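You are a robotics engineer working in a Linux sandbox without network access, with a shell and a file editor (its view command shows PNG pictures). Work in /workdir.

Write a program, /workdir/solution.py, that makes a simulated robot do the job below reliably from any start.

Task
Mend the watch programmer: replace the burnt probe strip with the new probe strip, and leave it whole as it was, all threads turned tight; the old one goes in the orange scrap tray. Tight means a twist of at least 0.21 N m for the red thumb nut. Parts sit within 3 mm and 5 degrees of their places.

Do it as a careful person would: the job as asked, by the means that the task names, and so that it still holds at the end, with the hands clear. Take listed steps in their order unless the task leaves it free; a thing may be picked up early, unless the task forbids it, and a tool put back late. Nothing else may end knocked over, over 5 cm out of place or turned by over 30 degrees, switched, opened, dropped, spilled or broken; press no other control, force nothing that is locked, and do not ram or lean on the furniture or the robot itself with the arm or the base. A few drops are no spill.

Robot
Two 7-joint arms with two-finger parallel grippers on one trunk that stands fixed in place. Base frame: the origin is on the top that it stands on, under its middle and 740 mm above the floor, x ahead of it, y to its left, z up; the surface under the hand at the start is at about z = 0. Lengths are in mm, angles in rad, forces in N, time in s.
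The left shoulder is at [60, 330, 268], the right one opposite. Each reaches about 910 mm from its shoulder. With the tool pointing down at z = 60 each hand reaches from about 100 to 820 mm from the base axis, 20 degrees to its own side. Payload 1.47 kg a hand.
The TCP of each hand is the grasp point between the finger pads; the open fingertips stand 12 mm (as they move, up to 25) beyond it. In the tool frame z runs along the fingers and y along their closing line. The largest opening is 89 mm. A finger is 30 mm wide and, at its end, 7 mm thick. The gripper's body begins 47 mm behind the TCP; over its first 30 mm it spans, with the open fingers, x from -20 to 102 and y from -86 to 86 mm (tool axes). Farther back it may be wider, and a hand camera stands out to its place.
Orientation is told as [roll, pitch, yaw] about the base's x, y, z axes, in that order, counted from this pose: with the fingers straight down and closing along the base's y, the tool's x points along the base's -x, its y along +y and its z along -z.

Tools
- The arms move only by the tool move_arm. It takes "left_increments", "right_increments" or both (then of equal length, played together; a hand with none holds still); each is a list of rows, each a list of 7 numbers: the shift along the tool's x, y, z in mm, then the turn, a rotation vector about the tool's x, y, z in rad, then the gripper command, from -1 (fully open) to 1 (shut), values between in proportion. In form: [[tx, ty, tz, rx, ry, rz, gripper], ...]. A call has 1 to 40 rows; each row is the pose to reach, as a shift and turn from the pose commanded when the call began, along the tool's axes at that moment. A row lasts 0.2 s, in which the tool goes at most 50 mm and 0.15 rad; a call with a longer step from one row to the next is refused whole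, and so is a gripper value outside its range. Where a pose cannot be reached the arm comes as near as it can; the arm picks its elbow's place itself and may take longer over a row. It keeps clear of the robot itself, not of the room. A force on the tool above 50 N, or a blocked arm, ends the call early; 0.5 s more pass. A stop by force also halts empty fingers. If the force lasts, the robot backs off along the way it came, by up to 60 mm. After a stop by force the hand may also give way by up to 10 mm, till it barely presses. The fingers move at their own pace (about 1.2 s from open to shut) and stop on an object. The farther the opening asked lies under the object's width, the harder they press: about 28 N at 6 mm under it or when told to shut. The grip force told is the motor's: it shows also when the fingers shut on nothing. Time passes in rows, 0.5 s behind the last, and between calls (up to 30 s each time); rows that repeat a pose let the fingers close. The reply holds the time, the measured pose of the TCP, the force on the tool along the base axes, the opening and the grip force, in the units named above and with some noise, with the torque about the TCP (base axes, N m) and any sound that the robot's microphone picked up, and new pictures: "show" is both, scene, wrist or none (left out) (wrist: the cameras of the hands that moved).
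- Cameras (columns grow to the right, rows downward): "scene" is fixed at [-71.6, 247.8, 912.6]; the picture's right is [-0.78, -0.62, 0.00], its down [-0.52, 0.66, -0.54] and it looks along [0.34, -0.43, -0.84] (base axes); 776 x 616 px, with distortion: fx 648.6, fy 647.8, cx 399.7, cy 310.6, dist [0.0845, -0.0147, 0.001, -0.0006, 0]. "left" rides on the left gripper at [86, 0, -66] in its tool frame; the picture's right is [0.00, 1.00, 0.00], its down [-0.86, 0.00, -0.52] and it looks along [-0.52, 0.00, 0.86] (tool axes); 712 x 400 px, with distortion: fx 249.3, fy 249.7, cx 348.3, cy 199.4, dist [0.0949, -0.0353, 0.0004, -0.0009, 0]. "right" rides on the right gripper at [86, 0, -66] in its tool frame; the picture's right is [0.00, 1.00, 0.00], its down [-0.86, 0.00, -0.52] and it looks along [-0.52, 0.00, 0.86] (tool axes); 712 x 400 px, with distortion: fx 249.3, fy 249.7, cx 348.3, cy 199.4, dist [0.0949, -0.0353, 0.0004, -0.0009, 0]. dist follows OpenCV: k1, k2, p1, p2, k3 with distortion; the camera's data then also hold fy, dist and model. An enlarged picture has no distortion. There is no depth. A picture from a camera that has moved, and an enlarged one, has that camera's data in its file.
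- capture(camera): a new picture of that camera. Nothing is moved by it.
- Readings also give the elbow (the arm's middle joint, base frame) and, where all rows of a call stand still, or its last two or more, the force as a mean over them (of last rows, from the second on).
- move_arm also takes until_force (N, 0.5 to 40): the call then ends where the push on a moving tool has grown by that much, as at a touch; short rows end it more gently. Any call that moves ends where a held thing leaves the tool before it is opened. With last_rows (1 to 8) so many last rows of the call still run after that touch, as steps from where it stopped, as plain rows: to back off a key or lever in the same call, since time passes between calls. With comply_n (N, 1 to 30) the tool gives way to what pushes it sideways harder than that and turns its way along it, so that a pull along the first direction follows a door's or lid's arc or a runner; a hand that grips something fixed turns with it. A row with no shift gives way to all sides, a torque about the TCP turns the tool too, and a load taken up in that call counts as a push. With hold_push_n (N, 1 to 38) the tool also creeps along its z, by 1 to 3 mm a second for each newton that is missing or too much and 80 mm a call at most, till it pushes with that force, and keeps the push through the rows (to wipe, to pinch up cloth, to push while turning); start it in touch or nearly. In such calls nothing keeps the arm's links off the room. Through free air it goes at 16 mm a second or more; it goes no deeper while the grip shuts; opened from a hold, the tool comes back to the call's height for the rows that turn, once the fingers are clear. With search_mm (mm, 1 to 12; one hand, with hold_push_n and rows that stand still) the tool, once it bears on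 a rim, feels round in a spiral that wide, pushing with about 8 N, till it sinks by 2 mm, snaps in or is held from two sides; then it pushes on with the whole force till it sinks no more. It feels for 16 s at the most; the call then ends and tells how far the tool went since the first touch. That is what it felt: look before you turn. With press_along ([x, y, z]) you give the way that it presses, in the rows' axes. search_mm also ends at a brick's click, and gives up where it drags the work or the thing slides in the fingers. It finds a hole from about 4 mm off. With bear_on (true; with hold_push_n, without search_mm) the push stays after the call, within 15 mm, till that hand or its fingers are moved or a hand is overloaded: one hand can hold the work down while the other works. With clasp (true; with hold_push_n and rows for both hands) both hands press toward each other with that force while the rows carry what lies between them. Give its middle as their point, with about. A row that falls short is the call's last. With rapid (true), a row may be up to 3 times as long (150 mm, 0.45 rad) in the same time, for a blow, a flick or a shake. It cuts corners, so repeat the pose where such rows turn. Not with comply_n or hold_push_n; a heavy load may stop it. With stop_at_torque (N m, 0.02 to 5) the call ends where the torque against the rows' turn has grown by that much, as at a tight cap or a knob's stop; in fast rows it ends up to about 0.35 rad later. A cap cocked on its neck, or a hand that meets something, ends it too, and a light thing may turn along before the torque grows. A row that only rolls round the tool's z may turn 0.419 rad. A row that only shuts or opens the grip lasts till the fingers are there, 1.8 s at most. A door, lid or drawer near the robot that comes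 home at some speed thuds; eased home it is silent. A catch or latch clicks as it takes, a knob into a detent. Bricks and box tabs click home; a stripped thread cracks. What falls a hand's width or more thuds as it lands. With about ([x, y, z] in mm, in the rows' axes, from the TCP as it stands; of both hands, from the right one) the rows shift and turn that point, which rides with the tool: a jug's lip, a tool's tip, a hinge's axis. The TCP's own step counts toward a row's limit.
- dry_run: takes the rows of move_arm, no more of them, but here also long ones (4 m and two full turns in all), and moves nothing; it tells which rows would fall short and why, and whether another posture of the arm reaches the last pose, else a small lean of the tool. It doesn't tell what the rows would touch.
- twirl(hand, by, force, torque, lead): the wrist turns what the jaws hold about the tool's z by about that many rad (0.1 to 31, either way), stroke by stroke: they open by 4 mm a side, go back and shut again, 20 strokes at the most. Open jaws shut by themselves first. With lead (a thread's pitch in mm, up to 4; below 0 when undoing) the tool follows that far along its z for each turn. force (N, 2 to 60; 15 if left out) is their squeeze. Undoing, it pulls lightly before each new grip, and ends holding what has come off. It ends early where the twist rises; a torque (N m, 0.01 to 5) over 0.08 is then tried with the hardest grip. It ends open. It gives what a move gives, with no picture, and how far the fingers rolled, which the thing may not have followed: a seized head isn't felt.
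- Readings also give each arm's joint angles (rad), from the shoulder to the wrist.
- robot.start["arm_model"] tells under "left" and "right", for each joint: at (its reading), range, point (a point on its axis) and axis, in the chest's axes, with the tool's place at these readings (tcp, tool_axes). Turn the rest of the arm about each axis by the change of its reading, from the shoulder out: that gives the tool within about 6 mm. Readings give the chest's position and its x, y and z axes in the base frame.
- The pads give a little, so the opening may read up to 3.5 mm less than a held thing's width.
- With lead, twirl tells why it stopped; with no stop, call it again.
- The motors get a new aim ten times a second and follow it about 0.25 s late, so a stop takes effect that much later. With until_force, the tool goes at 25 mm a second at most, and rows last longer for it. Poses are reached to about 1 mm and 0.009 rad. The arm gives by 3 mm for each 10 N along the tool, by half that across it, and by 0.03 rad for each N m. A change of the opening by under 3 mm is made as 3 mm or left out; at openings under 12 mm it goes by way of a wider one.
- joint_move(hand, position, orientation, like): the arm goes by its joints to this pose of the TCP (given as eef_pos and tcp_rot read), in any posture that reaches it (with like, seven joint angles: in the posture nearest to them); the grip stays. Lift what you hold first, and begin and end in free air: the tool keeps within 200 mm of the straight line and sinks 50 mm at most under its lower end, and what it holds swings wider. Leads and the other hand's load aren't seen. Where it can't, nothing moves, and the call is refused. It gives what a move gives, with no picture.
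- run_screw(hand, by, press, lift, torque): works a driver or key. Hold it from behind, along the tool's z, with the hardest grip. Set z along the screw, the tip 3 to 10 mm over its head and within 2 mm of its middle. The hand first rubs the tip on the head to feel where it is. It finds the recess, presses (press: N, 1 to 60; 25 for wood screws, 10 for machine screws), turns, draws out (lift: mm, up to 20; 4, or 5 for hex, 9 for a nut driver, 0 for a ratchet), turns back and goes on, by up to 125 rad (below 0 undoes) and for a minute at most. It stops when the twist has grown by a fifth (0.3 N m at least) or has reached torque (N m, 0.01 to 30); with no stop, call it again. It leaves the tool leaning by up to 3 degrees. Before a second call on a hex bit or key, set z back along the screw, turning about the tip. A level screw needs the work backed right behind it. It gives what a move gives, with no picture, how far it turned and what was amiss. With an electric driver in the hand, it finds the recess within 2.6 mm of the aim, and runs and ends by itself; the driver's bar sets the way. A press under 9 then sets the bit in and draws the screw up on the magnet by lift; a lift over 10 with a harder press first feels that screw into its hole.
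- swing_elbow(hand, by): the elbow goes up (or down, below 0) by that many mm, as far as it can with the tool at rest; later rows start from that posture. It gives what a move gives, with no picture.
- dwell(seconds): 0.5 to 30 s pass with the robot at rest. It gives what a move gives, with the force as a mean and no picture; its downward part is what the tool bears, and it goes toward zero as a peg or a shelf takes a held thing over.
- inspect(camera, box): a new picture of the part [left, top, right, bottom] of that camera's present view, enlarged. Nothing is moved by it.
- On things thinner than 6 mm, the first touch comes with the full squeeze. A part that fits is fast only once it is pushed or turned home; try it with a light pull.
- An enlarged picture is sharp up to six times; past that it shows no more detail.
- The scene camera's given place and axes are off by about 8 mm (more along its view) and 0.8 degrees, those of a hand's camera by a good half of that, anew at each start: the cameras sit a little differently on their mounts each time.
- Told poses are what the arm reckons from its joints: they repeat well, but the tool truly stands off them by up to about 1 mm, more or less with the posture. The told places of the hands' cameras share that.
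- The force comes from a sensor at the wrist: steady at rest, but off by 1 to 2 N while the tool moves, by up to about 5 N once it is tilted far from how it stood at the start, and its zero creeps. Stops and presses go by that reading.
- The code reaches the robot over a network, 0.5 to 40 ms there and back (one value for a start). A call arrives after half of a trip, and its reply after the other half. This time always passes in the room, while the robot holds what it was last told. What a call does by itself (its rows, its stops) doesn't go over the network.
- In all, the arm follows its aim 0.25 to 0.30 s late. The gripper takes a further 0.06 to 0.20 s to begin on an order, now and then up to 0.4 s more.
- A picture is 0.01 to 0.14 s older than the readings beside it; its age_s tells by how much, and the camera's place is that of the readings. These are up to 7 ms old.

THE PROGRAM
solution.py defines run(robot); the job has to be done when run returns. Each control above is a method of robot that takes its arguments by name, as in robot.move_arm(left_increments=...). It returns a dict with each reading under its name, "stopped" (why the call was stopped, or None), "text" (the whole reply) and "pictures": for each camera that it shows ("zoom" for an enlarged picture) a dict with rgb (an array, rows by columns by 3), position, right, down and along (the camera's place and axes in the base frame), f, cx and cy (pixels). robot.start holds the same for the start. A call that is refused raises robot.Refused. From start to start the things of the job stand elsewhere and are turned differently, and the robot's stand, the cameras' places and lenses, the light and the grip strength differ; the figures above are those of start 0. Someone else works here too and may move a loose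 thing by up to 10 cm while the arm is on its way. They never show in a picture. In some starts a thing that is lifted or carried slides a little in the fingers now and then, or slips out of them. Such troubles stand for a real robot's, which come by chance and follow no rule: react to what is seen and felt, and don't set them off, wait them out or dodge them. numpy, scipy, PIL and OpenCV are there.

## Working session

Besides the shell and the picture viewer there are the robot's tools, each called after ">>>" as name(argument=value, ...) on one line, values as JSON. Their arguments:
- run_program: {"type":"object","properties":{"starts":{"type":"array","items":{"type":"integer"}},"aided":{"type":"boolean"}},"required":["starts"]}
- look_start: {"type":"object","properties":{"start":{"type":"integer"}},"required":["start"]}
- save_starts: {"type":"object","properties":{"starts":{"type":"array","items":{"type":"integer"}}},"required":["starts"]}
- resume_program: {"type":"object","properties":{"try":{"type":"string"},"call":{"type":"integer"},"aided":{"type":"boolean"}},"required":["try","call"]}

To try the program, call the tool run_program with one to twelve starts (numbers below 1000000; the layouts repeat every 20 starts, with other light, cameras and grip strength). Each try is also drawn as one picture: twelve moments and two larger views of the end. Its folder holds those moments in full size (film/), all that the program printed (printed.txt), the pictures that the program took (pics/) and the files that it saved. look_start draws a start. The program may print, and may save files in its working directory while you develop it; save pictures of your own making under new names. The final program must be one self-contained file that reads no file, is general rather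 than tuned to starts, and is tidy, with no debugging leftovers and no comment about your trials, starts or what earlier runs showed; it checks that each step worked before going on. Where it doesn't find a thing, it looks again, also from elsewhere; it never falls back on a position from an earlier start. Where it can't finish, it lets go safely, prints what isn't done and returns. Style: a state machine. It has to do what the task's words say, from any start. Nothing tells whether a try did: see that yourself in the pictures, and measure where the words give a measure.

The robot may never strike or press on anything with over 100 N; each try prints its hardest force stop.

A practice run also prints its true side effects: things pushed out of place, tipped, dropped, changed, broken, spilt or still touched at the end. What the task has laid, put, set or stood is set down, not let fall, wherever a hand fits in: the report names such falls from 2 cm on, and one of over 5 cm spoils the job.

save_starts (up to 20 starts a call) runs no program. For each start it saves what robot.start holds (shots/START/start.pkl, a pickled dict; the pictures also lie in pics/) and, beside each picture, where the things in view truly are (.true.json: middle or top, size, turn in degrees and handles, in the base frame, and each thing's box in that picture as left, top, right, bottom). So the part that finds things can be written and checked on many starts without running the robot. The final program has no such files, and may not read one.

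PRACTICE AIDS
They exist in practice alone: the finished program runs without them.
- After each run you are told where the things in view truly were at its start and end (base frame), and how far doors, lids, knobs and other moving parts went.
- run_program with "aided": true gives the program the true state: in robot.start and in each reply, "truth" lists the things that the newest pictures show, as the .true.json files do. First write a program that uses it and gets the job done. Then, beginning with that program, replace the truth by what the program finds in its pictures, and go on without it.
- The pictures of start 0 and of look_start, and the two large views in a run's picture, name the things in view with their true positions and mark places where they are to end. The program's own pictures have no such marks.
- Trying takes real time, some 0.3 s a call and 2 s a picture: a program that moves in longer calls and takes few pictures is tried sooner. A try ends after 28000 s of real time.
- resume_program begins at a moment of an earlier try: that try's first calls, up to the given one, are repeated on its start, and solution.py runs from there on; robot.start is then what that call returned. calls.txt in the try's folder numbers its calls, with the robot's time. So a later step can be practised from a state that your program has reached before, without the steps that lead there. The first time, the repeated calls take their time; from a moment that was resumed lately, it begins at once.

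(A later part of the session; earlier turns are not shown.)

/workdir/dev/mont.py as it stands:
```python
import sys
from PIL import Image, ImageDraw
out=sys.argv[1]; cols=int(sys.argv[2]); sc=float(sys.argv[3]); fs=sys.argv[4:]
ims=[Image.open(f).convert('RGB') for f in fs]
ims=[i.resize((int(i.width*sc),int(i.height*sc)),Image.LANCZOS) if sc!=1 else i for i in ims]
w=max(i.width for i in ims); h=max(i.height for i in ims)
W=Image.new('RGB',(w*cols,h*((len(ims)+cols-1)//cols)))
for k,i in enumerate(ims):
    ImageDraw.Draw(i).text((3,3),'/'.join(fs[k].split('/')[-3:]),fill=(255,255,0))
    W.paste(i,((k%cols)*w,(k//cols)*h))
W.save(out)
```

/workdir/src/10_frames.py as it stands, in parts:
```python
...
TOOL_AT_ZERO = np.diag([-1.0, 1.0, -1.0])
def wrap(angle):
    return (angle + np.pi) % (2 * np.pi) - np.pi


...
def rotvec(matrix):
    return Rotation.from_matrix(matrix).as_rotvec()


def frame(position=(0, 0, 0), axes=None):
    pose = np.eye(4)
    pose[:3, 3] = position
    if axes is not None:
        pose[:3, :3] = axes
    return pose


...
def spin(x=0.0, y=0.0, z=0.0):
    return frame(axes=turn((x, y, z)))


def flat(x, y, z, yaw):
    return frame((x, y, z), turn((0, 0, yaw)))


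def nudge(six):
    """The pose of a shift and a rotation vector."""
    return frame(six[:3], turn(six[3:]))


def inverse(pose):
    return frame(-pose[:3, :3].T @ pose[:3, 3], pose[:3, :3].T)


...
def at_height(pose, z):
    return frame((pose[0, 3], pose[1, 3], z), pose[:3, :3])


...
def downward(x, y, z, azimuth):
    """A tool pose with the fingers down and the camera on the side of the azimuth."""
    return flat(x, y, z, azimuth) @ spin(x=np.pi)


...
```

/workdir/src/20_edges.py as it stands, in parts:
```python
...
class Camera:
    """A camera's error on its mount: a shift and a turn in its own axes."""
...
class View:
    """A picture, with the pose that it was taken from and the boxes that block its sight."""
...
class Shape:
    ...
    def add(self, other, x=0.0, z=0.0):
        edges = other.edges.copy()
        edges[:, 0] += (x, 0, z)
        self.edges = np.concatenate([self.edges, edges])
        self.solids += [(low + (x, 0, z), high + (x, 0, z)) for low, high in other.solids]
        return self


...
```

View /workdir/m0.png

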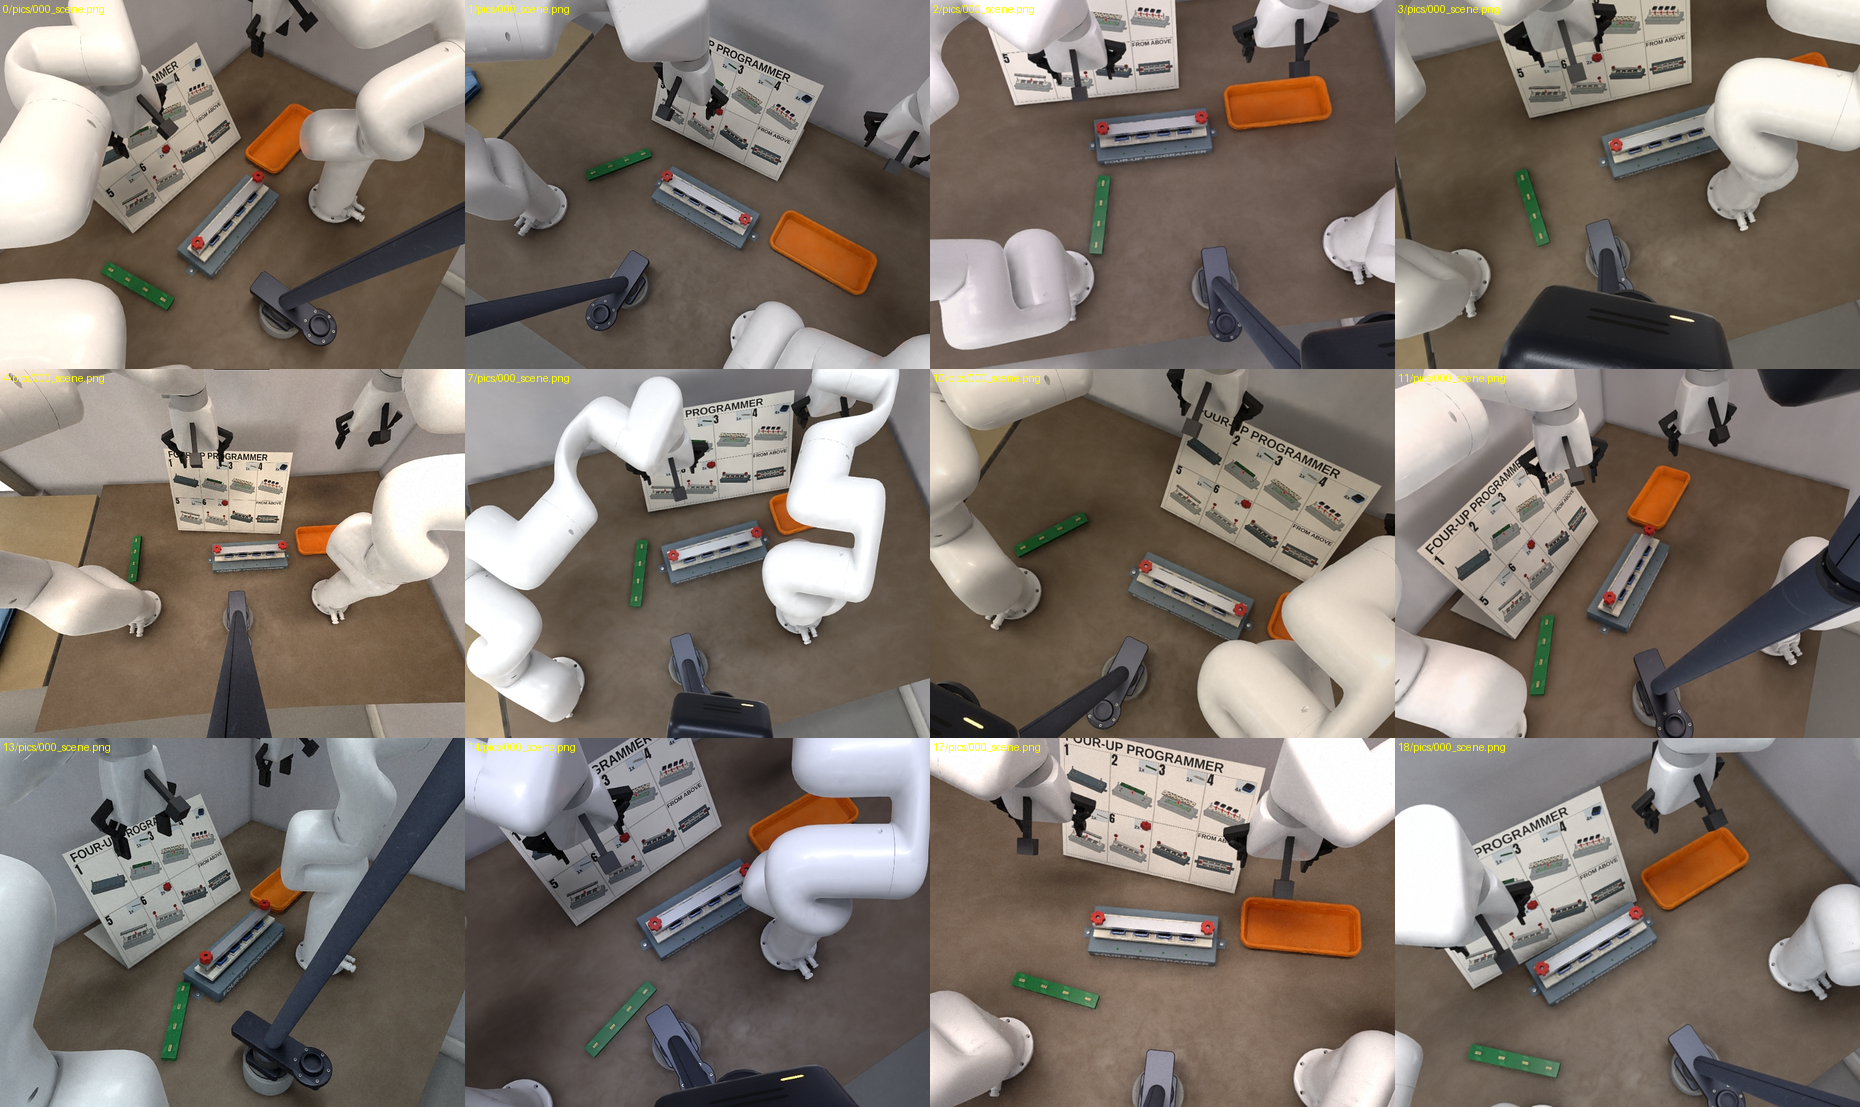

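```bash
cd /workdir && ls runs/008_start1/pics runs/007_start1/pics runs/006_start1/pics| grep png | tr '\n' ' '; python3 dev/mont.py m0.png 2 1.0 runs/002_start1/pics/{009_left,011_left,014_left,015_left}.png runs/010_start1/pics/{250_left,283_left}.png; tail -40 runs/008_start1/printed.txt | cut -c1-250; sed -n 1,30p runs/006_start1/printed.txt | cut -c1-250
```

```text
000_left.png 000_right.png 000_scene.png 098_left.png 102_left.png 187_right.png 192_right.png 198_left.png 199_zoom.png 200_left.png 201_zoom.png 204_left.png 206_left.png 207_left.png 207_scene.png 208_left.png 208_scene.png 212_left.png 214_left.png 215_left.png 215_scene.png 216_zoom.png 219_left.png 220_left.png 220_scene.png 225_left.png 227_left.png 228_left.png 228_scene.png 229_zoom.png 230_left.png 231_left.png 232_zoom.png 235_left.png 236_left.png 241_left.png 243_left.png 244_left.png 245_left.png 246_zoom.png 247_left.png 248_zoom.png 209_left.png 209_scene.png 213_left.png 215_left.png 220_left.png 221_left.png 222_left.png 223_left.png 224_left.png 225_left.png 226_left.png 227_left.png 228_left.png 229_left.png 230_left.png 231_left.png 232_left.png 238_left.png 240_left.png down t 292.1 [389.8, -55.9, 30.2] [0.0, -0.003, 1.572] F [-0.1, 0.0, -2.4] T [0.01, -0.02, 0.0] w 24.0 28.3 | stopped in row 13 (left hand): the force on the tool changed by as much as was asked; the  | 
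     clamp bar [390.0, -56.0, 9.0] -90.0 0 [256.0, 24.0, 18.0] [0.0, 18.0]
 t 300.9 [279.3, -53.9, 64.5] [0.003, 0.002, 1.572] F [0.2, 0.3, -0.6] T [-0.03, 0.03, 0.0] w 74.4 0.1 |  | 
 t 302.8 [279.6, -54.5, 65.1] [0.002, 0.002, 1.572] F [0.2, 0.5, -0.6] T [-0.15, 0.04, 0.01] w 54.0 27.0 |  | 
 t 304.3 [279.6, -55.1, 66.4] [0.002, 0.002, 1.572] F [0.1, 0.5, -0.8] T [-0.06, 0.03, -0.01] w 54.0 26.6 |  | 
     nest plate [280.0, -56.0, 54.0] -90.0 0 [256.0, 54.0, 12.0] [48.0, 60.0]
 t 305.1 [279.6, -54.9, 66.5] [0.002, 0.002, 1.572] F [0.1, 0.4, -0.8] T [-0.06, 0.02, -0.01] w 54.0 27.7 |  | 
     nest plate [280.0, -55.0, 54.0] -90.0 0 [256.0, 54.0, 12.0] [48.0, 60.0]
 t 305.9 [279.9, -55.1, 67.8] [0.002, 0.004, 1.572] F [0.1, 0.2, -3.2] T [-0.02, 0.02, -0.01] w 54.0 27.1 |  | 
     nest plate [280.0, -56.0, 56.0] -90.0 0 [256.0, 54.0, 12.0] [50.0, 61.0]
 t 307.4 [279.8, -54.7, 70.2] [0.002, 0.004, 1.572] F [0.0, 0.2, -3.0] T [-0.02, 0.01, 0.0] w 54.0 27.5 |  | 
     nest plate [280.0, -55.0, 58.0] -90.0 0 [256.0, 54.0, 12.0] [52.0, 64.0]
 t 308.2 [279.6, -54.6, 71.6] [0.002, 0.002, 1.572] F [0.0, 0.1, -3.0] T [0.0, -0.01, 0.0] w 54.0 26.9 |  | 
     nest plate [279.0, -55.0, 60.0] -90.0 0 [256.0, 54.0, 12.0] [54.0, 65.0]
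 t 308.9 [279.5, -54.0, 74.7] [0.002, 0.002, 1.572] F [0.3, 0.0, -3.3] T [0.02, 0.01, 0.02] w 54.0 27.2 |  | 
     nest plate [279.0, -55.0, 62.0] -90.0 0 [256.0, 54.0, 12.0] [57.0, 68.0]
 t 309.9 [279.6, -54.2, 78.1] [0.002, 0.002, 1.572] F [0.2, 0.2, -3.2] T [-0.01, 0.01, -0.02] w 54.0 27.9 |  | 
     nest plate [279.0, -55.0, 66.0] -90.0 0 [256.0, 54.0, 12.0] [60.0, 71.0]
 t 310.8 [279.5, -54.0, 82.0] [0.002, 0.004, 1.572] F [-0.2, -0.2, -3.1] T [0.04, -0.02, -0.01] w 54.0 27.1 |  | 
     nest plate [279.0, -55.0, 70.0] -90.0 0 [256.0, 54.0, 12.0] [64.0, 76.0]
 t 312.0 [279.9, -54.5, 90.0] [0.002, 0.002, 1.572] F [0.0, 0.1, -3.1] T [0.0, 0.0, -0.01] w 54.0 26.9 |  | 
     nest plate [279.0, -55.0, 78.0] -90.0 0 [256.0, 54.0, 12.0] [72.0, 83.0]
 t 313.4 [279.4, -53.9, 99.9] [0.002, 0.004, 1.572] F [-0.2, 0.0, -2.8] T [0.02, -0.02, -0.01] w 54.0 27.5 |  | 
     nest plate [279.0, -54.0, 88.0] -90.0 0 [256.0, 54.0, 12.0] [82.0, 93.0]
 t 314.7 [279.9, -54.4, 110.2] [0.002, 0.004, 1.572] F [-0.2, 0.1, -3.0] T [0.01, -0.02, -0.01] w 54.0 27.1 |  | 
     nest plate [280.0, -55.0, 98.0] -90.0 0 [256.0, 54.0, 12.0] [92.0, 104.0]
 t 316.1 [280.0, -54.0, 120.2] [0.002, 0.004, 1.572] F [0.1, 0.1, -2.6] T [0.01, 0.02, -0.01] w 54.0 27.7 |  | 
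     nest plate [280.0, -54.0, 105.0] -90.0 0 [256.0, 54.0, 12.0] [99.0, 112.0]
 t 317.7 [279.9, -53.9, 135.2] [0.002, 0.004, 1.572] F [0.0, 0.1, -3.1] T [-0.01, 0.01, 0.0] w 54.0 28.1 |  | 
     nest plate [280.0, -54.0, 120.0] -90.0 0 [256.0, 54.0, 12.0] [113.0, 127.0]
down t 326.6 [164.7, -54.0, 22.2] [0.002, 0.002, 1.572] F [0.0, -0.1, -3.0] T [0.03, 0.01, 0.0] w 54.0 28.0 | stopped in row 12 (left hand): the force on the tool changed by as much as was asked; the  | 
     nest plate [164.0, -54.0, 6.0] -90.0 0 [256.0, 54.0, 12.0] [0.0, 12.0]
     blue watch module [164.0, 21.0, 14.0] -90.0 0 [33.0, 39.0, 11.0] [8.0, 19.0]
     blue watch module [164.0, -29.0, 14.0] -90.0 0 [33.0, 39.0, 11.0] [8.0, 19.0]
     blue watch module [164.0, -79.0, 14.0] -90.0 0 [33.0, 39.0, 11.0] [8.0, 19.0]
     blue watch module [164.0, -129.0, 14.0] -90.0 0 [33.0, 39.0, 11.0] [8.0, 19.0]
jump left [ 0.89 -0.38  0.    2.5  -0.    1.02  2.68] [ 0.836 -0.38   0.051  2.501  0.017  1.023  2.665] [-0.2  0.1  0. ] None 6.5
shut t 10.3 [280.1, 60.1, 110.9] [0.0, -0.004, -1.351] F [1.2, 0.1, -0.1] T [0.03, 0.05, 0.02] w 29.6 28.7 |  | 
   brk [0.01, 0.03, -0.07] [-0.002, -0.003, -1.337]
   brk [0.01, 0.05, -0.1] [0.0, -0.003, -1.314]
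   brk [-0.01, 0.11, -0.13] [0.0, -0.004, -1.293]
   brk [0.08, 0.0, -0.12] [0.0, -0.002, -1.275]
   brk [0.02, 0.08, -0.07] [0.0, -0.003, -1.255]
   brk [0.02, 0.05, -0.07] [0.0, -0.004, -1.232]
   brk [-0.02, -0.02, -0.05] [0.0, -0.003, -1.216]
   brk [-0.03, 0.03, -0.08] [0.0, -0.004, -1.192]
REACH t 21.7 [280.8, 60.7, 111.1] [-0.002, 0.002, -0.117] F [1.3, 1.8, 2.9] T [-0.03, 0.1, -0.02] w 30.0 27.7 |  | ["left hand out of reach, approached as far as the arm can: row 5 (row 5: the arm would meet the robot's body; short by 0.0 mm and 0.26
[-0.567 -1.147  1.332  2.536  1.138  1.356  3.06 ]
turn t 21.7 [280.8, 60.7, 111.1] [-0.002, 0.002, -0.117] F [1.3, 1.8, 2.9] T [-0.03, 0.1, -0.02] w 30.0 27.7 |  | ["left hand out of reach, approached as far as the arm can: row 5 (row 5: the arm would meet the robot's body; short by 0.0 mm and 0.262
shut t 26.2 [279.7, 60.8, 111.1] [-0.002, 0.002, -2.815] F [-0.8, 2.2, 0.6] T [-0.03, 0.1, 0.03] w 29.2 28.0 |  | 
turn t 28.6 [280.2, 60.9, 111.6] [0.0, -0.005, -0.117] F [1.0, 4.0, 0.9] T [0.0, 0.02, -0.04] w 29.2 27.9 |  | 
shut t 33.6 [279.6, 60.8, 111.4] [-0.002, -0.004, -2.819] F [-0.8, 2.2, 0.6] T [0.08, 0.05, 0.02] w 30.0 28.0 |  | 
turn t 35.9 [280.5, 60.6, 111.9] [0.0, -0.004, -0.117] F [2.6, 1.5, -0.1] T [0.1, -0.08, -0.03] w 30.0 27.8 |  | 
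pull 5.60 t 108.2 [280.0, 60.9, 117.1] [0.002, -0.002, -0.119] F [3.0, 3.3, -4.2] T [-0.03, -0.04, -0.02] w 30.0 28.5 |  | 
pull 6.03 t 117.3 [280.5, 60.9, 117.6] [0.003, -0.003, -0.117] F [5.4, 1.0, -4.7] T [0.02, -0.11, 0.03] w 28.4 28.1 |  | 
pull 6.45 t 126.6 [280.0, 60.3, 120.5] [0.004, -0.002, -0.126] F [0.1, 0.0, -0.4] T [0.0, 0.03, 0.0] w 30.4 27.7 |  | 
REACH t 127.4 [280.0, 60.4, 120.4] [0.004, -0.002, -0.126] F [0.1, 0.0, -0.4] T [0.01, 0.02, 0.0] w 30.4 27.7 |  | ["left hand out of reach, approached as far as the arm can: row 1 (row 1: the arm would meet the robot's body; short by 4.0 mm and 0.0 
[-0.559 -1.155  1.304  2.525  1.115  1.375  3.061]
up t 127.4 [280.0, 60.4, 120.4] [0.004, -0.002, -0.126] F [0.1, 0.0, -0.4] T [0.01, 0.02, 0.0] w 30.4 27.7 |  | ["left hand out of reach, approached as far as the arm can: row 1 (row 1: the arm would meet the robot's body; short by 4.0 mm and 0.0 rad
     red thumb nut [280.0, 60.0, 103.0] -8.0 0 [30.0, 30.0, 19.0] [93.0, 112.0]
     red thumb nut [280.0, -170.0, 93.0] -90.0 0 [30.0, 30.0, 19.0] [84.0, 103.0]
REACH t 128.2 [280.0, 60.4, 120.4] [0.004, -0.002, -0.126] F [0.1, 0.1, -0.3] T [0.0, 0.03, 0.0] w 30.4 27.6 |  | ["left hand out of reach, approached as far as the arm can: row 1 (row 1: the arm would meet the robot's body; short by 27.0 mm and 0.14
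[-0.559 -1.155  1.304  2.525  1.115  1.375  3.061]
down t 130.1 [286.6, 61.1, 119.1] [-0.045, -0.003, -0.164] F [-0.4, -0.8, 0.0] T [-0.04, 0.03, 0.01] w 28.0 27.8 | stopped in row 1 (left hand): the force on the tool changed by as much as was asked; the c | ['stops so far: 1, the hardest at 60 N']
     red thumb nut [280.0, 60.0, 101.0] 13.0 0 [30.0, 30.0, 19.0] [91.0, 110.0]
     red thumb nut [280.0, -170.0, 93.0] -90.0 0 [30.0, 30.0, 19.0] [84.0, 103.0]
```

View /workdir/m0.png

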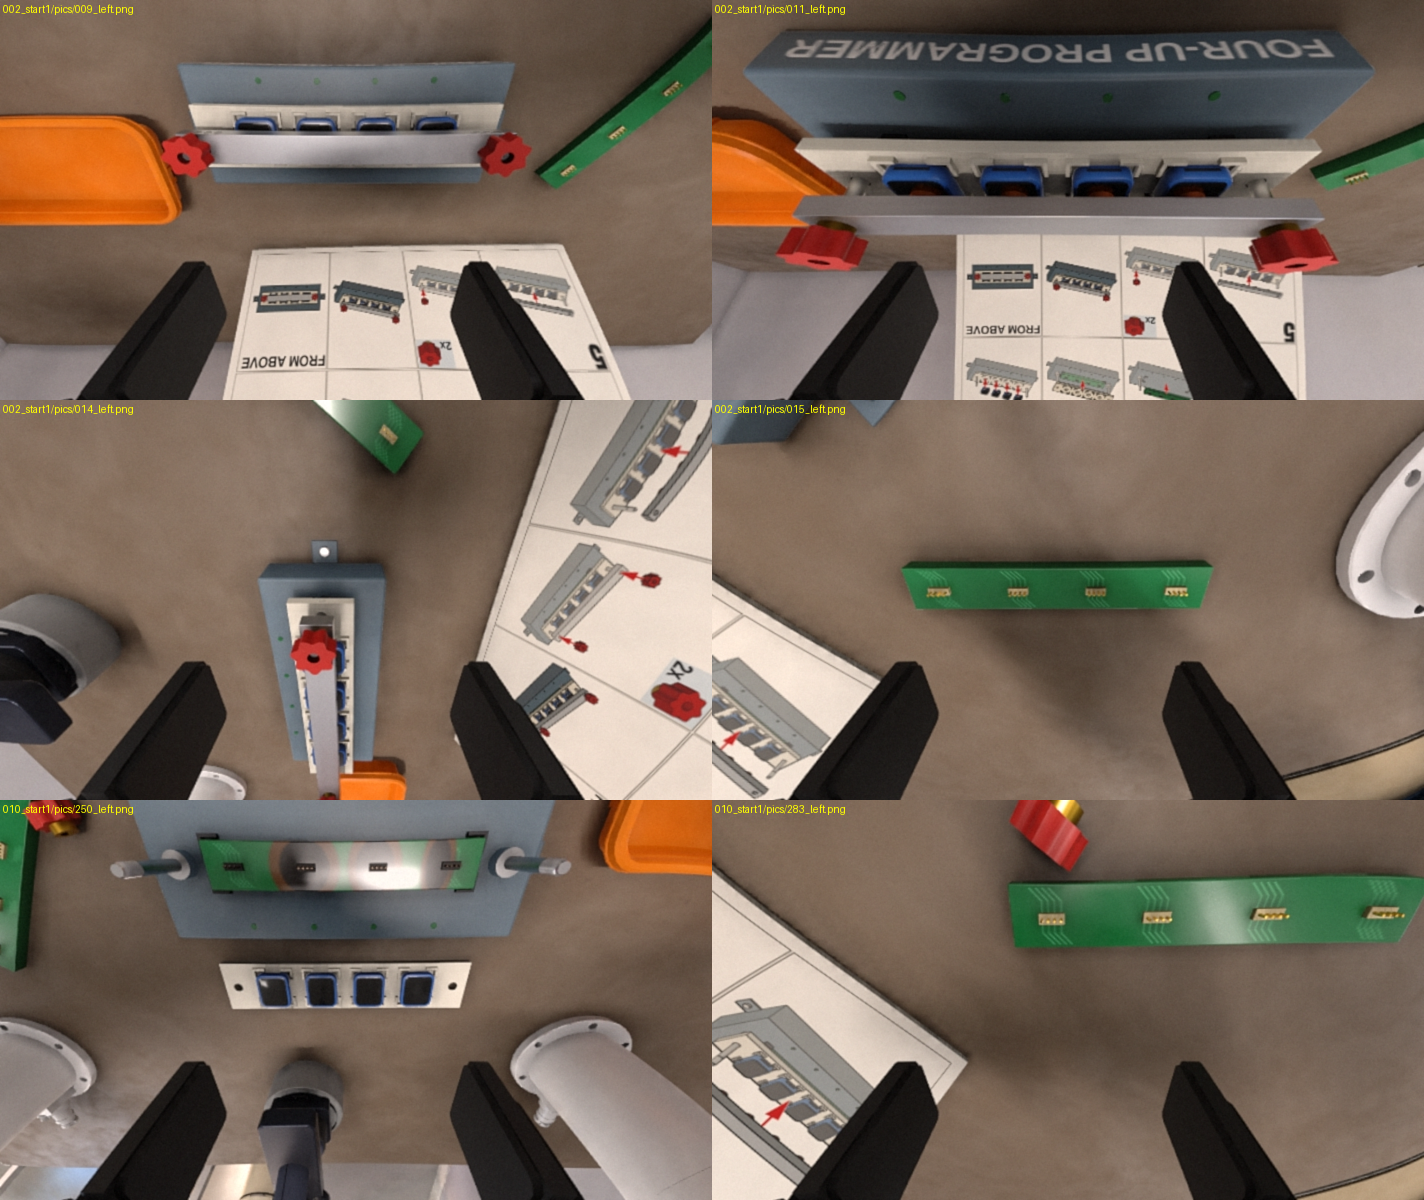

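```bash
cd /workdir && cat > src/00_header.py <<'EOF'
"""Mend the watch programmer: swap the burnt probe strip for the new one and build it up again.

Lengths are in mm, angles in rad, forces in N. Poses are 4 x 4 matrices in the base frame. A thing's own
frame lies in the middle of its foot, with x along its length.
"""

import enum
import itertools
from dataclasses import dataclass

import cv2
import numpy as np
from scipy import ndimage
from scipy.spatial.transform import Rotation

PIXEL_MIDDLE = 0.5
MOUNT_DOUBT = np.array([6, 6, 10, 0.01, 0.01, 0.01])
WIDE_OPEN = 89.0


class Setback(Exception):
    """A step that did not go as it should."""


class Slipped(Setback):
    """The held thing has left the fingers."""


class OutOfReach(Setback):
    """The arm falls short of a pose."""
EOF
cat > src/50_arm.py <<'EOF'


# ---------------------------------------------------------------- arms

def line(start, end, step=45.0, angle=0.14):
    """Poses from start to end, evenly spaced."""
    way = inverse(start) @ end
    six = np.r_[way[:3, 3], rotvec(way[:3, :3])]
    count = int(np.ceil(max(np.linalg.norm(six[:3]) / step, np.linalg.norm(six[3:]) / angle, 1e-6)))
    return [start @ nudge(six * (k + 1) / count) for k in range(count)]


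def finger_length(opening):
    """How far the fingertips stand beyond the TCP."""
    return np.interp(opening, (30, 40, 55, 70, 89), (25, 24.2, 21.7, 18.5, 12))


class Arm:
    """One arm with its gripper and camera. pose is where it is, aim where it was told to be."""

    ROWS = 40

    def __init__(self, robot, side):
        model = robot.start["arm_model"][side]
        self.robot, self.side = robot, side
        self.base = np.add(model["point"][0], robot.start["chest position"])[:2]
        self.mirror = np.sign(model["axis"][0][2])
        self.camera = Camera()
        self.opening = WIDE_OPEN
        self.read(robot.start)
        self.aim = self.pose

    def read(self, reply):
        def reading(name):
            return np.array(reply[f"{self.side}_{name}"], float)

        self.pose = frame(reading("eef_pos"), Rotation.from_euler("xyz", reading("tcp_rot")).as_matrix() @ TOOL_AT_ZERO)
        self.force = reading("mean force" if f"{self.side}_mean force" in reply else "wrist_force")
        self.torque = reading("ft_torque")
        self.width = float(reading("grip_width"))

    def bearing(self, poses):
        """The direction from the arm's base to these poses."""
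        return np.arctan2(poses[..., 1, 3] - self.base[1], poses[..., 0, 3] - self.base[0])

    def roll(self, poses):
        """The turn of the last joint at these poses: zero with the camera facing away from the base."""
        return wrap(np.arctan2(poses[..., 1, 0], poses[..., 0, 0]) - self.bearing(poses))

    def rows(self, poses, openings):
        rows, last = [], np.zeros(3)
        for pose, opening in zip(poses, openings):
            way = inverse(self.aim) @ pose
            vector = rotvec(way[:3, :3])
            longer = vector * (1 - 2 * np.pi / max(np.linalg.norm(vector), 1e-9))
            last = min(vector, longer, key=lambda choice: np.linalg.norm(choice - last))
            rows.append(np.round([*way[:3, 3], *last, 1 - 2 * opening / WIDE_OPEN], 5).tolist())
        return {f"{self.side}_increments": rows}

    def follow(self, poses, openings=None, **stops):
        """Go through the poses, one a row. Tells whether one of the stops ended the move."""
        openings = openings or [self.opening] * len(poses)
        for first in range(0, len(poses), self.ROWS):
            batch = slice(first, first + self.ROWS)
            reply = self.robot.move_arm(**self.rows(poses[batch], openings[batch]), **stops)
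            self.read(reply)
            self.aim, self.opening = poses[batch][-1], openings[batch][-1]
            stopped, short = reply["stopped"], "out of reach" in reply["text"]
            if stopped or (short and np.abs(self.aim - self.pose).max() > 3):
                self.aim = self.pose
                if not stopped:
                    raise OutOfReach(f"the {self.side} arm falls short")
                if "left the tool" in stopped:
                    raise Slipped(f"it slipped out of the {self.side} hand")
                if not stops:
                    raise Setback(stopped)
                return True
        return False

    def glide(self, goal, step=45.0, rest=0, **stops):
        return self.follow(line(self.aim, goal, step) + [goal] * rest, **stops)

    def grip(self, opening):
        self.follow([self.aim], [opening])

    def jump(self, goal):
        """Go by the joints, into the posture with the elbow straight above the arm."""
        like = [self.mirror * self.bearing(goal), 0, 0, 2.0, 0, 1.2, -self.mirror * self.roll(goal)]
        orientation = Rotation.from_matrix(goal[:3, :3] @ TOOL_AT_ZERO).as_euler("xyz")
        reply = self.robot.joint_move(hand=self.side, position=goal[:3, 3].tolist(),
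                                      orientation=orientation.tolist(), like=[float(angle) for angle in like])
        self.read(reply)
        self.aim = self.pose if reply["stopped"] else goal
        if reply["stopped"]:
            raise Setback(reply["stopped"])

    def reaches(self, poses):
        return "fall short" not in self.robot.dry_run(**self.rows(poses, [self.opening] * len(poses)))["text"]

    def fingers(self):
        """The fingers as blinds for the hand's camera."""
        inner, tip = self.width / 2, finger_length(self.width) + 2
        return [(self.pose, (-15, inner - 1, -60), (15, inner + 16, tip)),
                (self.pose, (-15, -inner - 16, -60), (15, 1 - inner, tip))]

    def look(self):
        return View(self.robot.capture(camera=self.side)["pictures"][self.side], self.camera, self.fingers())
EOF
cat > dev/collect.py <<'EOF'


def run(robot):
    import pickle
    arms = [Arm(robot, s) for s in ("left", "right")]
    T = {t["name"]: t for t in robot.start["truth"] if "centre" in t}
    nuts = [t for t in robot.start["truth"] if "nest plate" in t["name"] and "centre" in t]
    D = flat(*nuts[0]["centre"][:2], 0, np.radians(nuts[0]["yaw"]))
    log = {"D": D, "views": [], "truth": list(robot.start["truth"])}
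    def park(a): return downward(a.base[0] + 320, a.base[1], 500, 0) @ spin(y=0.3)
    def snap(a, tag):
        r = robot.capture(camera=a.side)
        log["views"].append((tag, a.side, a.pose, a.width)); log["truth"] += r.get("truth", [])
        print(tag, a.side, (inverse(a.aim) @ a.pose)[:3, 3].round(1), rotvec((inverse(a.aim) @ a.pose)[:3, :3]).round(3))
    for a in arms:
        a.glide(at_height(a.aim, 420))
    for a in arms:
        a.jump(park(a))
    for a in arms:
        a.glide(a.aim); snap(a, "park")
    robot.capture(camera="scene")
    for a in arms:
        try:
            b = a.bearing(D)
            c = D[:2, 3]
            first = True
            for roll, z in ((-2.0, 220), (-0.7, 170), (0.7, 220), (2.0, 170)):
                g = downward(*c, z, b + roll)
                if first: a.jump(at_height(g, 380)); first = False
                a.glide(g, rest=1); snap(a, "cal")
            a.glide(at_height(a.aim, 380)); a.jump(park(a))
        except (Setback, robot.Refused) as e:
            print("ERR", e); break
    pickle.dump(log, open("log.pkl", "wb"))
EOF
cat src/00_header.py src/10_frames.py src/20_edges.py src/50_arm.py dev/collect.py > solution.py; python3 -c "import solution"
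```

```text
(no output)
```

>>> run_program(starts=[3,11,18], aided=true)

```text
start 3: the program ran to its end; ended at 45 s after 31 calls; force stops 0; side effects: none; picture: runs/011_start3/film.png
truly, at the start (base frame, mm): new probe strip middle [171.0, 140.0, 10.0], turned 3.0 degrees; nest plate middle [230.0, -205.0, 53.0], turned -90.0 degrees; clamp bar middle [230.0, -205.0, 75.0], turned -90.0 degrees; blue watch module middle [230.0, -130.0, 60.0], turned -90.0 degrees; blue watch module middle [230.0, -180.0, 60.0], turned -90.0 degrees; blue watch module middle [230.0, -230.0, 60.0], turned -90.0 degrees; blue watch module middle [230.0, -280.0, 60.0], turned -90.0 degrees; red thumb nut middle [230.0, -90.0, 93.0], turned -90.0 degrees; red thumb nut middle [230.0, -320.0, 93.0], turned -90.0 degrees; orange scrap tray top [280.0, -525.0, 4.0], turned -90.0 degrees; leaflet middle [475.0, -125.0, 133.0], turned -94.0 degrees; orange scrap tray middle [280.0, -525.0, 17.0], turned -90.0 degrees
truly, at the end (base frame, mm): new probe strip middle [171.0, 140.0, 10.0], turned 3.0 degrees; nest plate middle [230.0, -205.0, 53.0], turned -90.0 degrees; clamp bar middle [230.0, -205.0, 75.0], turned -90.0 degrees; blue watch module middle [230.0, -130.0, 60.0], turned -90.0 degrees; blue watch module middle [230.0, -180.0, 60.0], turned -90.0 degrees; blue watch module middle [230.0, -230.0, 60.0], turned -90.0 degrees; blue watch module middle [230.0, -280.0, 60.0], turned -90.0 degrees; red thumb nut middle [230.0, -90.0, 93.0], turned -90.0 degrees; red thumb nut middle [230.0, -320.0, 93.0], turned -90.0 degrees; orange scrap tray top [280.0, -525.0, 4.0], turned -90.0 degrees
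park left [-0.1  0.1  0.2] [-0.002 -0.002  0.002]
park right [-0.4  0.5 -0. ] [ 0.001 -0.001  0.002]
cal left [0.  0.4 0. ] [-0.002 -0.002 -0.003]
cal left [-0.6 -0.3  0. ] [-0.002 -0.002 -0.002]
cal left [ 0.1  0.2 -0.1] [0.002 0.002 0.   ]
cal left [ 0.3 -0.1  0.5] [ 0.002 -0.002  0.   ]
cal right [-0.5  0.3 -0.1] [ 0.    -0.     0.003]
cal right [-0.1 -0.4  0. ] [-0.003  0.004 -0.002]
cal right [-0.  -0.1  0. ] [ 0.002  0.003 -0.   ]
cal right [0.2 0.2 0.2] [-0.002  0.002 -0.002]

start 11: the program ran to its end; ended at 46 s after 31 calls; force stops 0; side effects: none; picture: runs/011_start11/film.png
truly, at the start (base frame, mm): new probe strip middle [191.0, 206.0, 10.0], turned 161.0 degrees; nest plate middle [308.0, -53.0, 53.0], turned -45.0 degrees; clamp bar middle [308.0, -53.0, 75.0], turned -45.0 degrees; blue watch module middle [255.0, 0.0, 60.0], turned -45.0 degrees; blue watch module middle [290.0, -35.0, 60.0], turned -45.0 degrees; blue watch module middle [325.0, -71.0, 60.0], turned -45.0 degrees; blue watch module middle [361.0, -106.0, 60.0], turned -45.0 degrees; red thumb nut middle [226.0, 28.0, 93.0], turned -45.0 degrees; red thumb nut middle [389.0, -134.0, 93.0], turned -45.0 degrees; orange scrap tray top [569.0, -244.0, 4.0], turned -45.0 degrees; leaflet middle [465.0, 181.0, 133.0], turned -45.0 degrees; orange scrap tray middle [569.0, -244.0, 17.0], turned -45.0 degrees
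truly, at the end (base frame, mm): new probe strip middle [191.0, 206.0, 10.0], turned 161.0 degrees; nest plate middle [308.0, -53.0, 53.0], turned -45.0 degrees; clamp bar middle [308.0, -53.0, 75.0], turned -45.0 degrees; blue watch module middle [255.0, 0.0, 60.0], turned -45.0 degrees; blue watch module middle [290.0, -35.0, 60.0], turned -45.0 degrees; blue watch module middle [325.0, -71.0, 60.0], turned -45.0 degrees; blue watch module middle [361.0, -106.0, 60.0], turned -45.0 degrees; red thumb nut middle [226.0, 28.0, 93.0], turned -45.0 degrees; red thumb nut middle [389.0, -134.0, 93.0], turned -45.0 degrees; orange scrap tray top [569.0, -244.0, 4.0], turned -45.0 degrees
park left [-0.2 -0.4  0.4] [-0.    -0.001  0.002]
park right [ 0.2  0.2 -0. ] [ 0.001  0.    -0.003]
cal left [-0.4  0.4 -0.1] [ 0.     0.002 -0.003]
cal left [0.  0.2 0.5] [-0.    -0.002 -0.004]
cal left [-0.2 -0.  -0.3] [ 0.     0.003 -0.001]
cal left [-0.1  0.1  0.6] [ 0.003 -0.    -0.004]
cal right [-0.3 -0.1  0.2] [ 0.    -0.     0.004]
cal right [ 0.  -0.1  0.2] [-0.004 -0.002  0.003]
cal right [-0.3 -0.2 -0.2] [ 0.    -0.003  0.   ]
cal right [ 0.6 -0.2  0.1] [ 0.003 -0.004  0.002]

start 18: the program ran to its end; ended at 45 s after 31 calls; force stops 0; side effects: none; picture: runs/011_start18/film.png
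truly, at the start (base frame, mm): new probe strip middle [219.0, 302.0, 10.0], turned -135.0 degrees; nest plate middle [330.0, 45.0, 53.0], turned -90.0 degrees; clamp bar middle [330.0, 45.0, 75.0], turned -90.0 degrees; blue watch module middle [330.0, 120.0, 60.0], turned -90.0 degrees; blue watch module middle [330.0, 70.0, 60.0], turned -90.0 degrees; blue watch module middle [330.0, 20.0, 60.0], turned -90.0 degrees; blue watch module middle [330.0, -30.0, 60.0], turned -90.0 degrees; red thumb nut middle [330.0, 160.0, 93.0], turned -90.0 degrees; red thumb nut middle [330.0, -70.0, 93.0], turned -90.0 degrees; orange scrap tray top [380.0, -275.0, 4.0], turned -90.0 degrees; leaflet middle [493.0, 93.0, 133.0], turned -92.0 degrees; orange scrap tray middle [380.0, -275.0, 17.0], turned -90.0 degrees
truly, at the end (base frame, mm): new probe strip middle [219.0, 302.0, 10.0], turned -135.0 degrees; nest plate middle [330.0, 45.0, 53.0], turned -90.0 degrees; clamp bar middle [330.0, 45.0, 75.0], turned -90.0 degrees; blue watch module middle [330.0, 120.0, 60.0], turned -90.0 degrees; blue watch module middle [330.0, 70.0, 60.0], turned -90.0 degrees; blue watch module middle [330.0, 20.0, 60.0], turned -90.0 degrees; blue watch module middle [330.0, -30.0, 60.0], turned -90.0 degrees; red thumb nut middle [330.0, 160.0, 93.0], turned -90.0 degrees; red thumb nut middle [330.0, -70.0, 93.0], turned -90.0 degrees; orange scrap tray top [380.0, -275.0, 4.0], turned -90.0 degrees
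park left [-0.3 -0.3 -0.2] [-0.003 -0.     0.003]
park right [-0.2 -0.1 -0.3] [ 0.001  0.002 -0.002]
cal left [ 0.2 -0.3  0.2] [ 0.     0.    -0.003]
cal left [-0.4  0.2  0.2] [-0.002 -0.002 -0.001]
cal left [-0.  -0.1  0.1] [-0.004  0.002  0.004]
cal left [-0.5  0.1  0.1] [0.003 0.    0.003]
cal right [0.3 0.5 0.5] [0.002 0.002 0.001]
cal right [0.2 0.3 0.1] [-0.003  0.002  0.003]
cal right [-0.1 -0.4 -0.6] [-0.     0.002  0.003]
cal right [ 0.4 -0.3  0. ] [-0.003 -0.003 -0.001]
```

```bash
cd /workdir; ls runs; cat runs/*_start3/printed.txt runs/*_start3/calls.txt | cut -c1-200
```

```text
002_start1
003_start1
004_start1
005_start1
006_start1
007_start1
008_start1
009_start1
010_start1
011_start11
011_start18
011_start3
park left [-0.1  0.1  0.2] [-0.002 -0.002  0.002]
park right [-0.4  0.5 -0. ] [ 0.001 -0.001  0.002]
cal left [0.  0.4 0. ] [-0.002 -0.002 -0.003]
cal left [-0.6 -0.3  0. ] [-0.002 -0.002 -0.002]
cal left [ 0.1  0.2 -0.1] [0.002 0.002 0.   ]
cal left [ 0.3 -0.1  0.5] [ 0.002 -0.002  0.   ]
cal right [-0.5  0.3 -0.1] [ 0.    -0.     0.003]
cal right [-0.1 -0.4  0. ] [-0.003  0.004 -0.002]
cal right [-0.  -0.1  0. ] [ 0.002  0.003 -0.   ]
cal right [0.2 0.2 0.2] [-0.002  0.002 -0.002]
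1 0.8 s move_arm
2 1.6 s move_arm
3 4.8 s joint_move
4 8.4 s joint_move
5 9.2 s move_arm
6 9.2 s capture
7 10.0 s move_arm
8 10.0 s capture
9 10.1 s capture
10 13.1 s joint_move
11 14.7 s move_arm
12 14.7 s capture
13 17.5 s move_arm
14 17.5 s capture
15 20.4 s move_arm
16 20.5 s capture
17 23.3 s move_arm
18 23.3 s capture
19 25.1 s move_arm
20 27.9 s joint_move
21 30.9 s joint_move
22 32.5 s move_arm
23 32.5 s capture
24 35.3 s move_arm
25 35.4 s capture
26 38.2 s move_arm
27 38.2 s capture
28 41.0 s move_arm
29 41.0 s capture
30 42.6 s move_arm
31 45.3 s joint_move
```

```bash
cd /workdir; ls runs/011_start3 runs/011_start3/pics | tr '\n' ' '; python3 dev/mont.py m0.png 3 0.85 runs/011_start{3,11,18}/pics/{006_left,008_right,009_scene}.png; python3 dev/mont.py m1.png 4 0.68 runs/011_start{3,18}/pics/0{12,14,16,18}_left.png runs/011_start{3,11}/pics/0{23,25,27,29}_right.png
```

```text
runs/011_start3: calls.txt film film.png log.pkl pics printed.txt solution.py  runs/011_start3/pics: 000_left.json 000_left.png 000_right.json 000_right.png 000_scene.json 000_scene.png 007_left.json 007_left.png 009_right.json 009_right.png 010_scene.json 010_scene.png 013_left.json 013_left.png 016_left.json 016_left.png 018_left.json 018_left.png 021_left.json 021_left.png 027_right.json 027_right.png 029_right.json 029_right.png 032_right.json 032_right.png 034_right.json 034_right.png Traceback (most recent call last):
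  File "/workdir/dev/mont.py", line 4, in <module>
    ims=[Image.open(f).convert('RGB') for f in fs]
         ~~~~~~~~~~^^^
    fp = builtins.open(filename, "rb")
FileNotFoundError: [Errno 2] No such file or directory: 'runs/011_start3/pics/006_left.png'
Traceback (most recent call last):
  File "/workdir/dev/mont.py", line 4, in <module>
    ims=[Image.open(f).convert('RGB') for f in fs]
         ~~~~~~~~~~^^^
FileNotFoundError: [Errno 2] No such file or directory: 'runs/011_start3/pics/012_left.png'
```

View /workdir/m0.png

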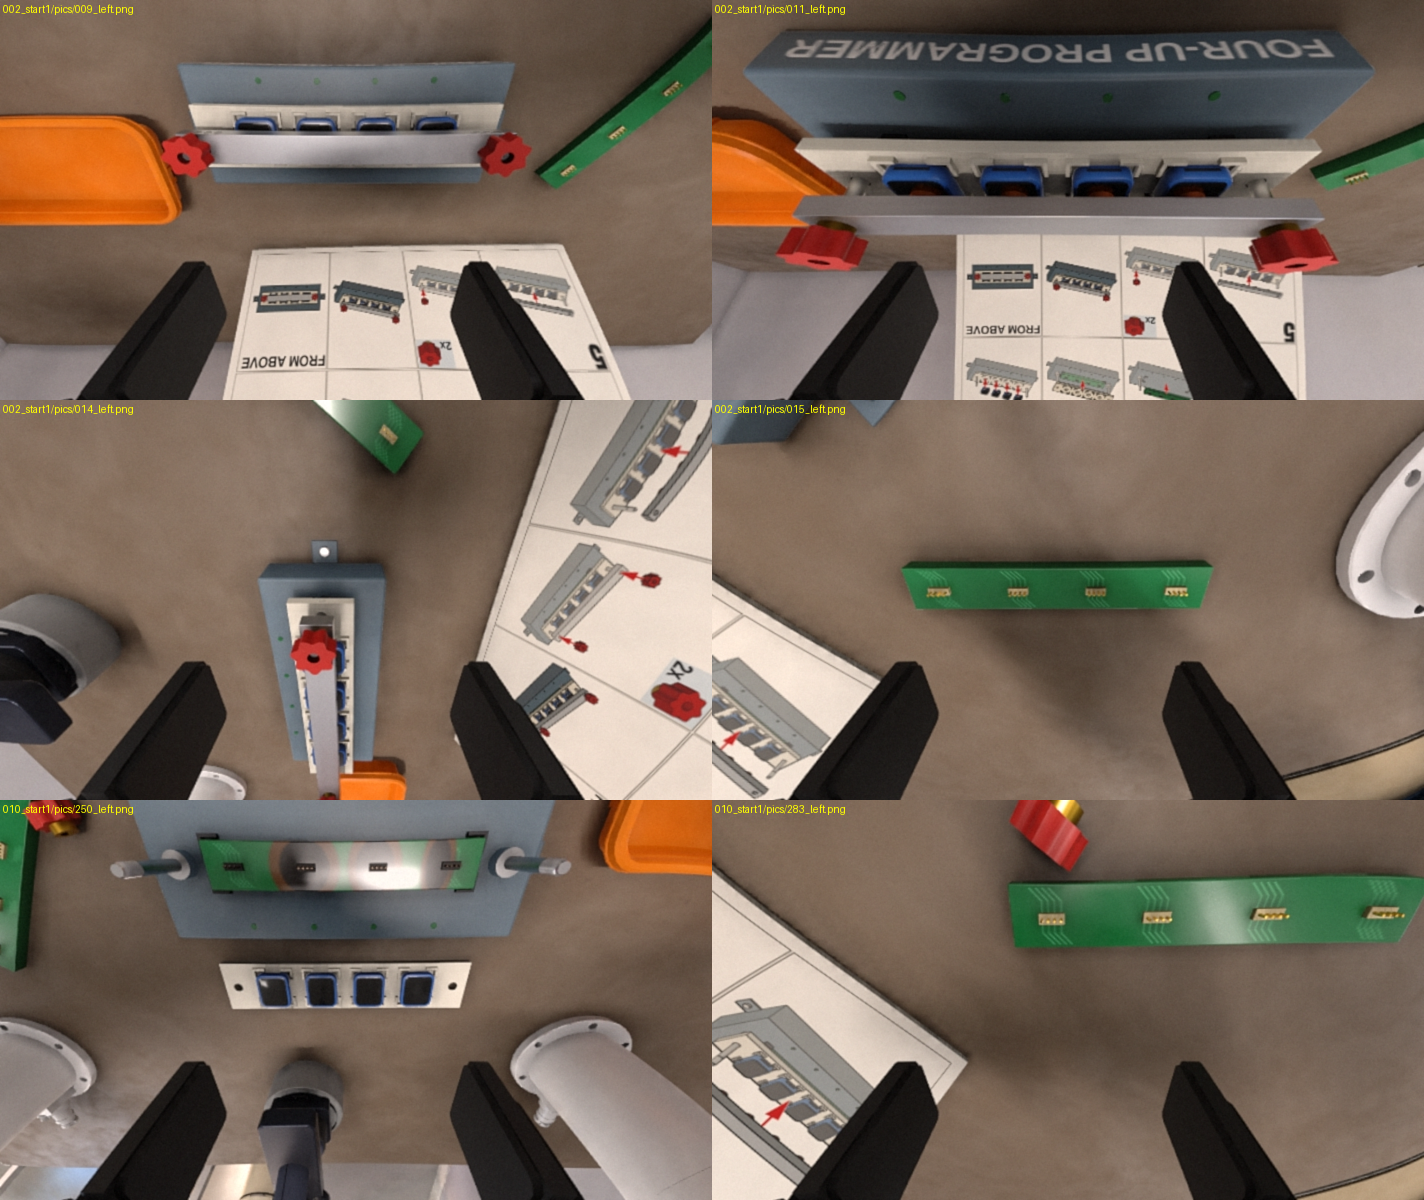

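View /workdir/m1.png

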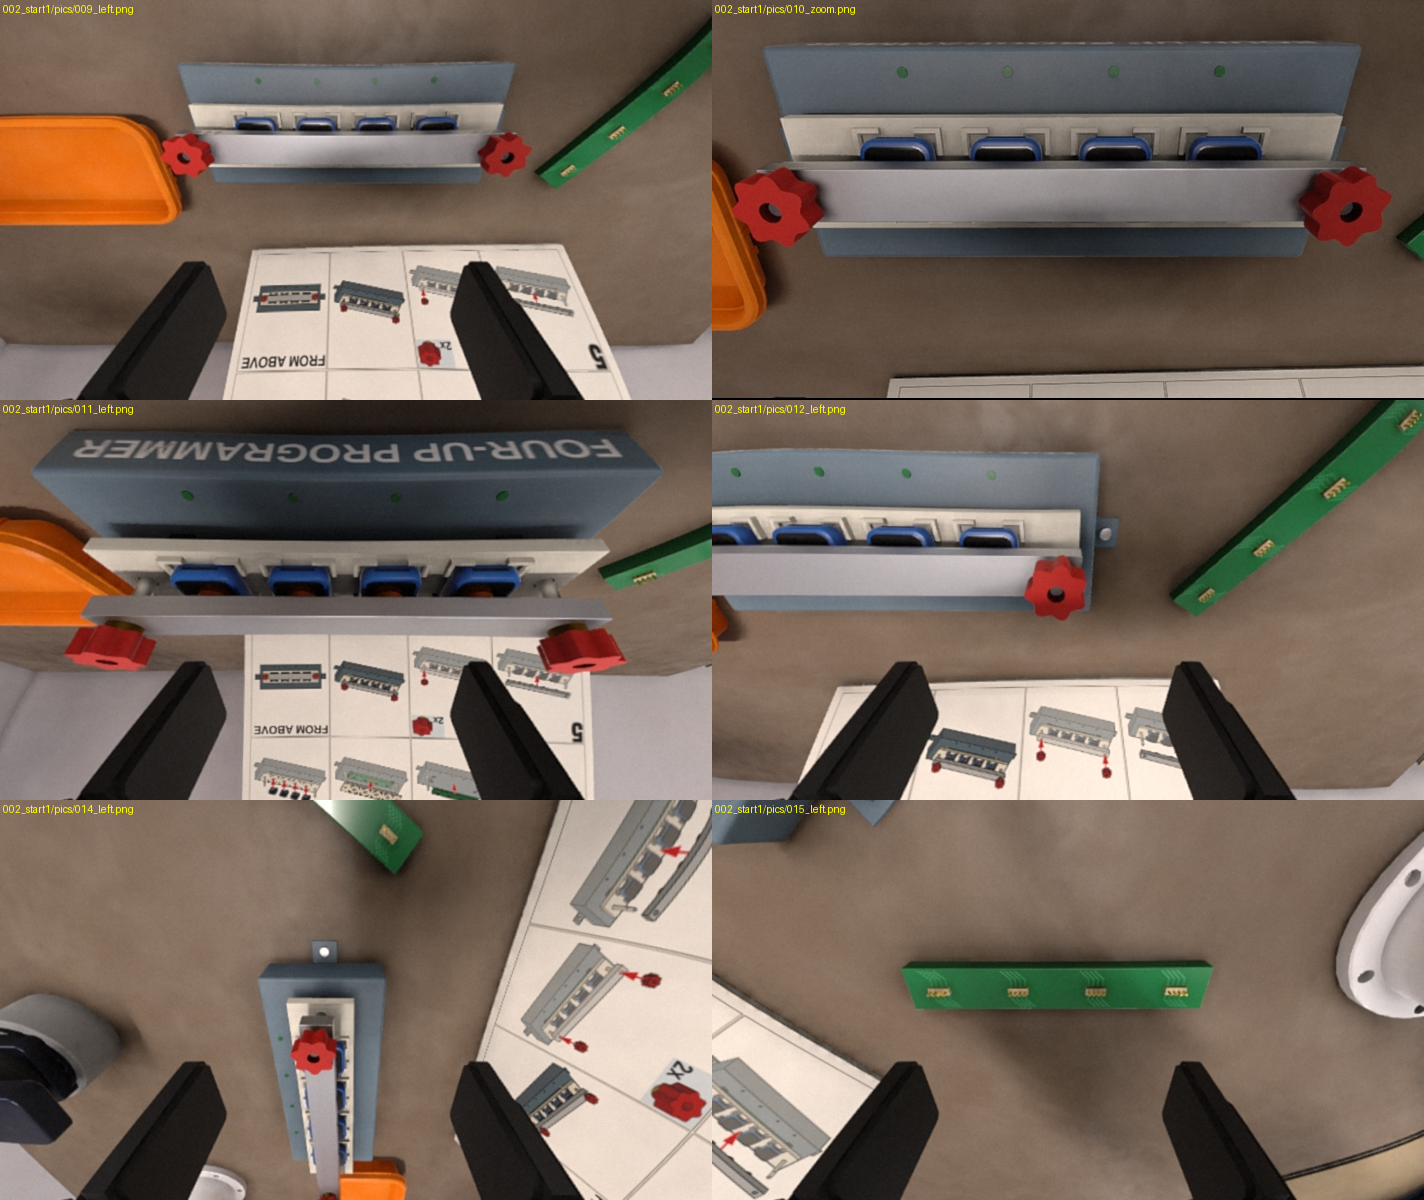

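```bash
cd /workdir; f(){ ls runs/011_start$1/pics/*.png | grep -v 000_ | sed -n "$2p"; }; python3 dev/mont.py m0.png 3 0.85 $(f 3 1,3) $(f 11 1,3) $(f 18 1,3) && python3 dev/mont.py m1.png 4 0.68 $(f 3 4,11) $(f 11 4,7) $(f 18 8,11)
```

```text
(no output)
```

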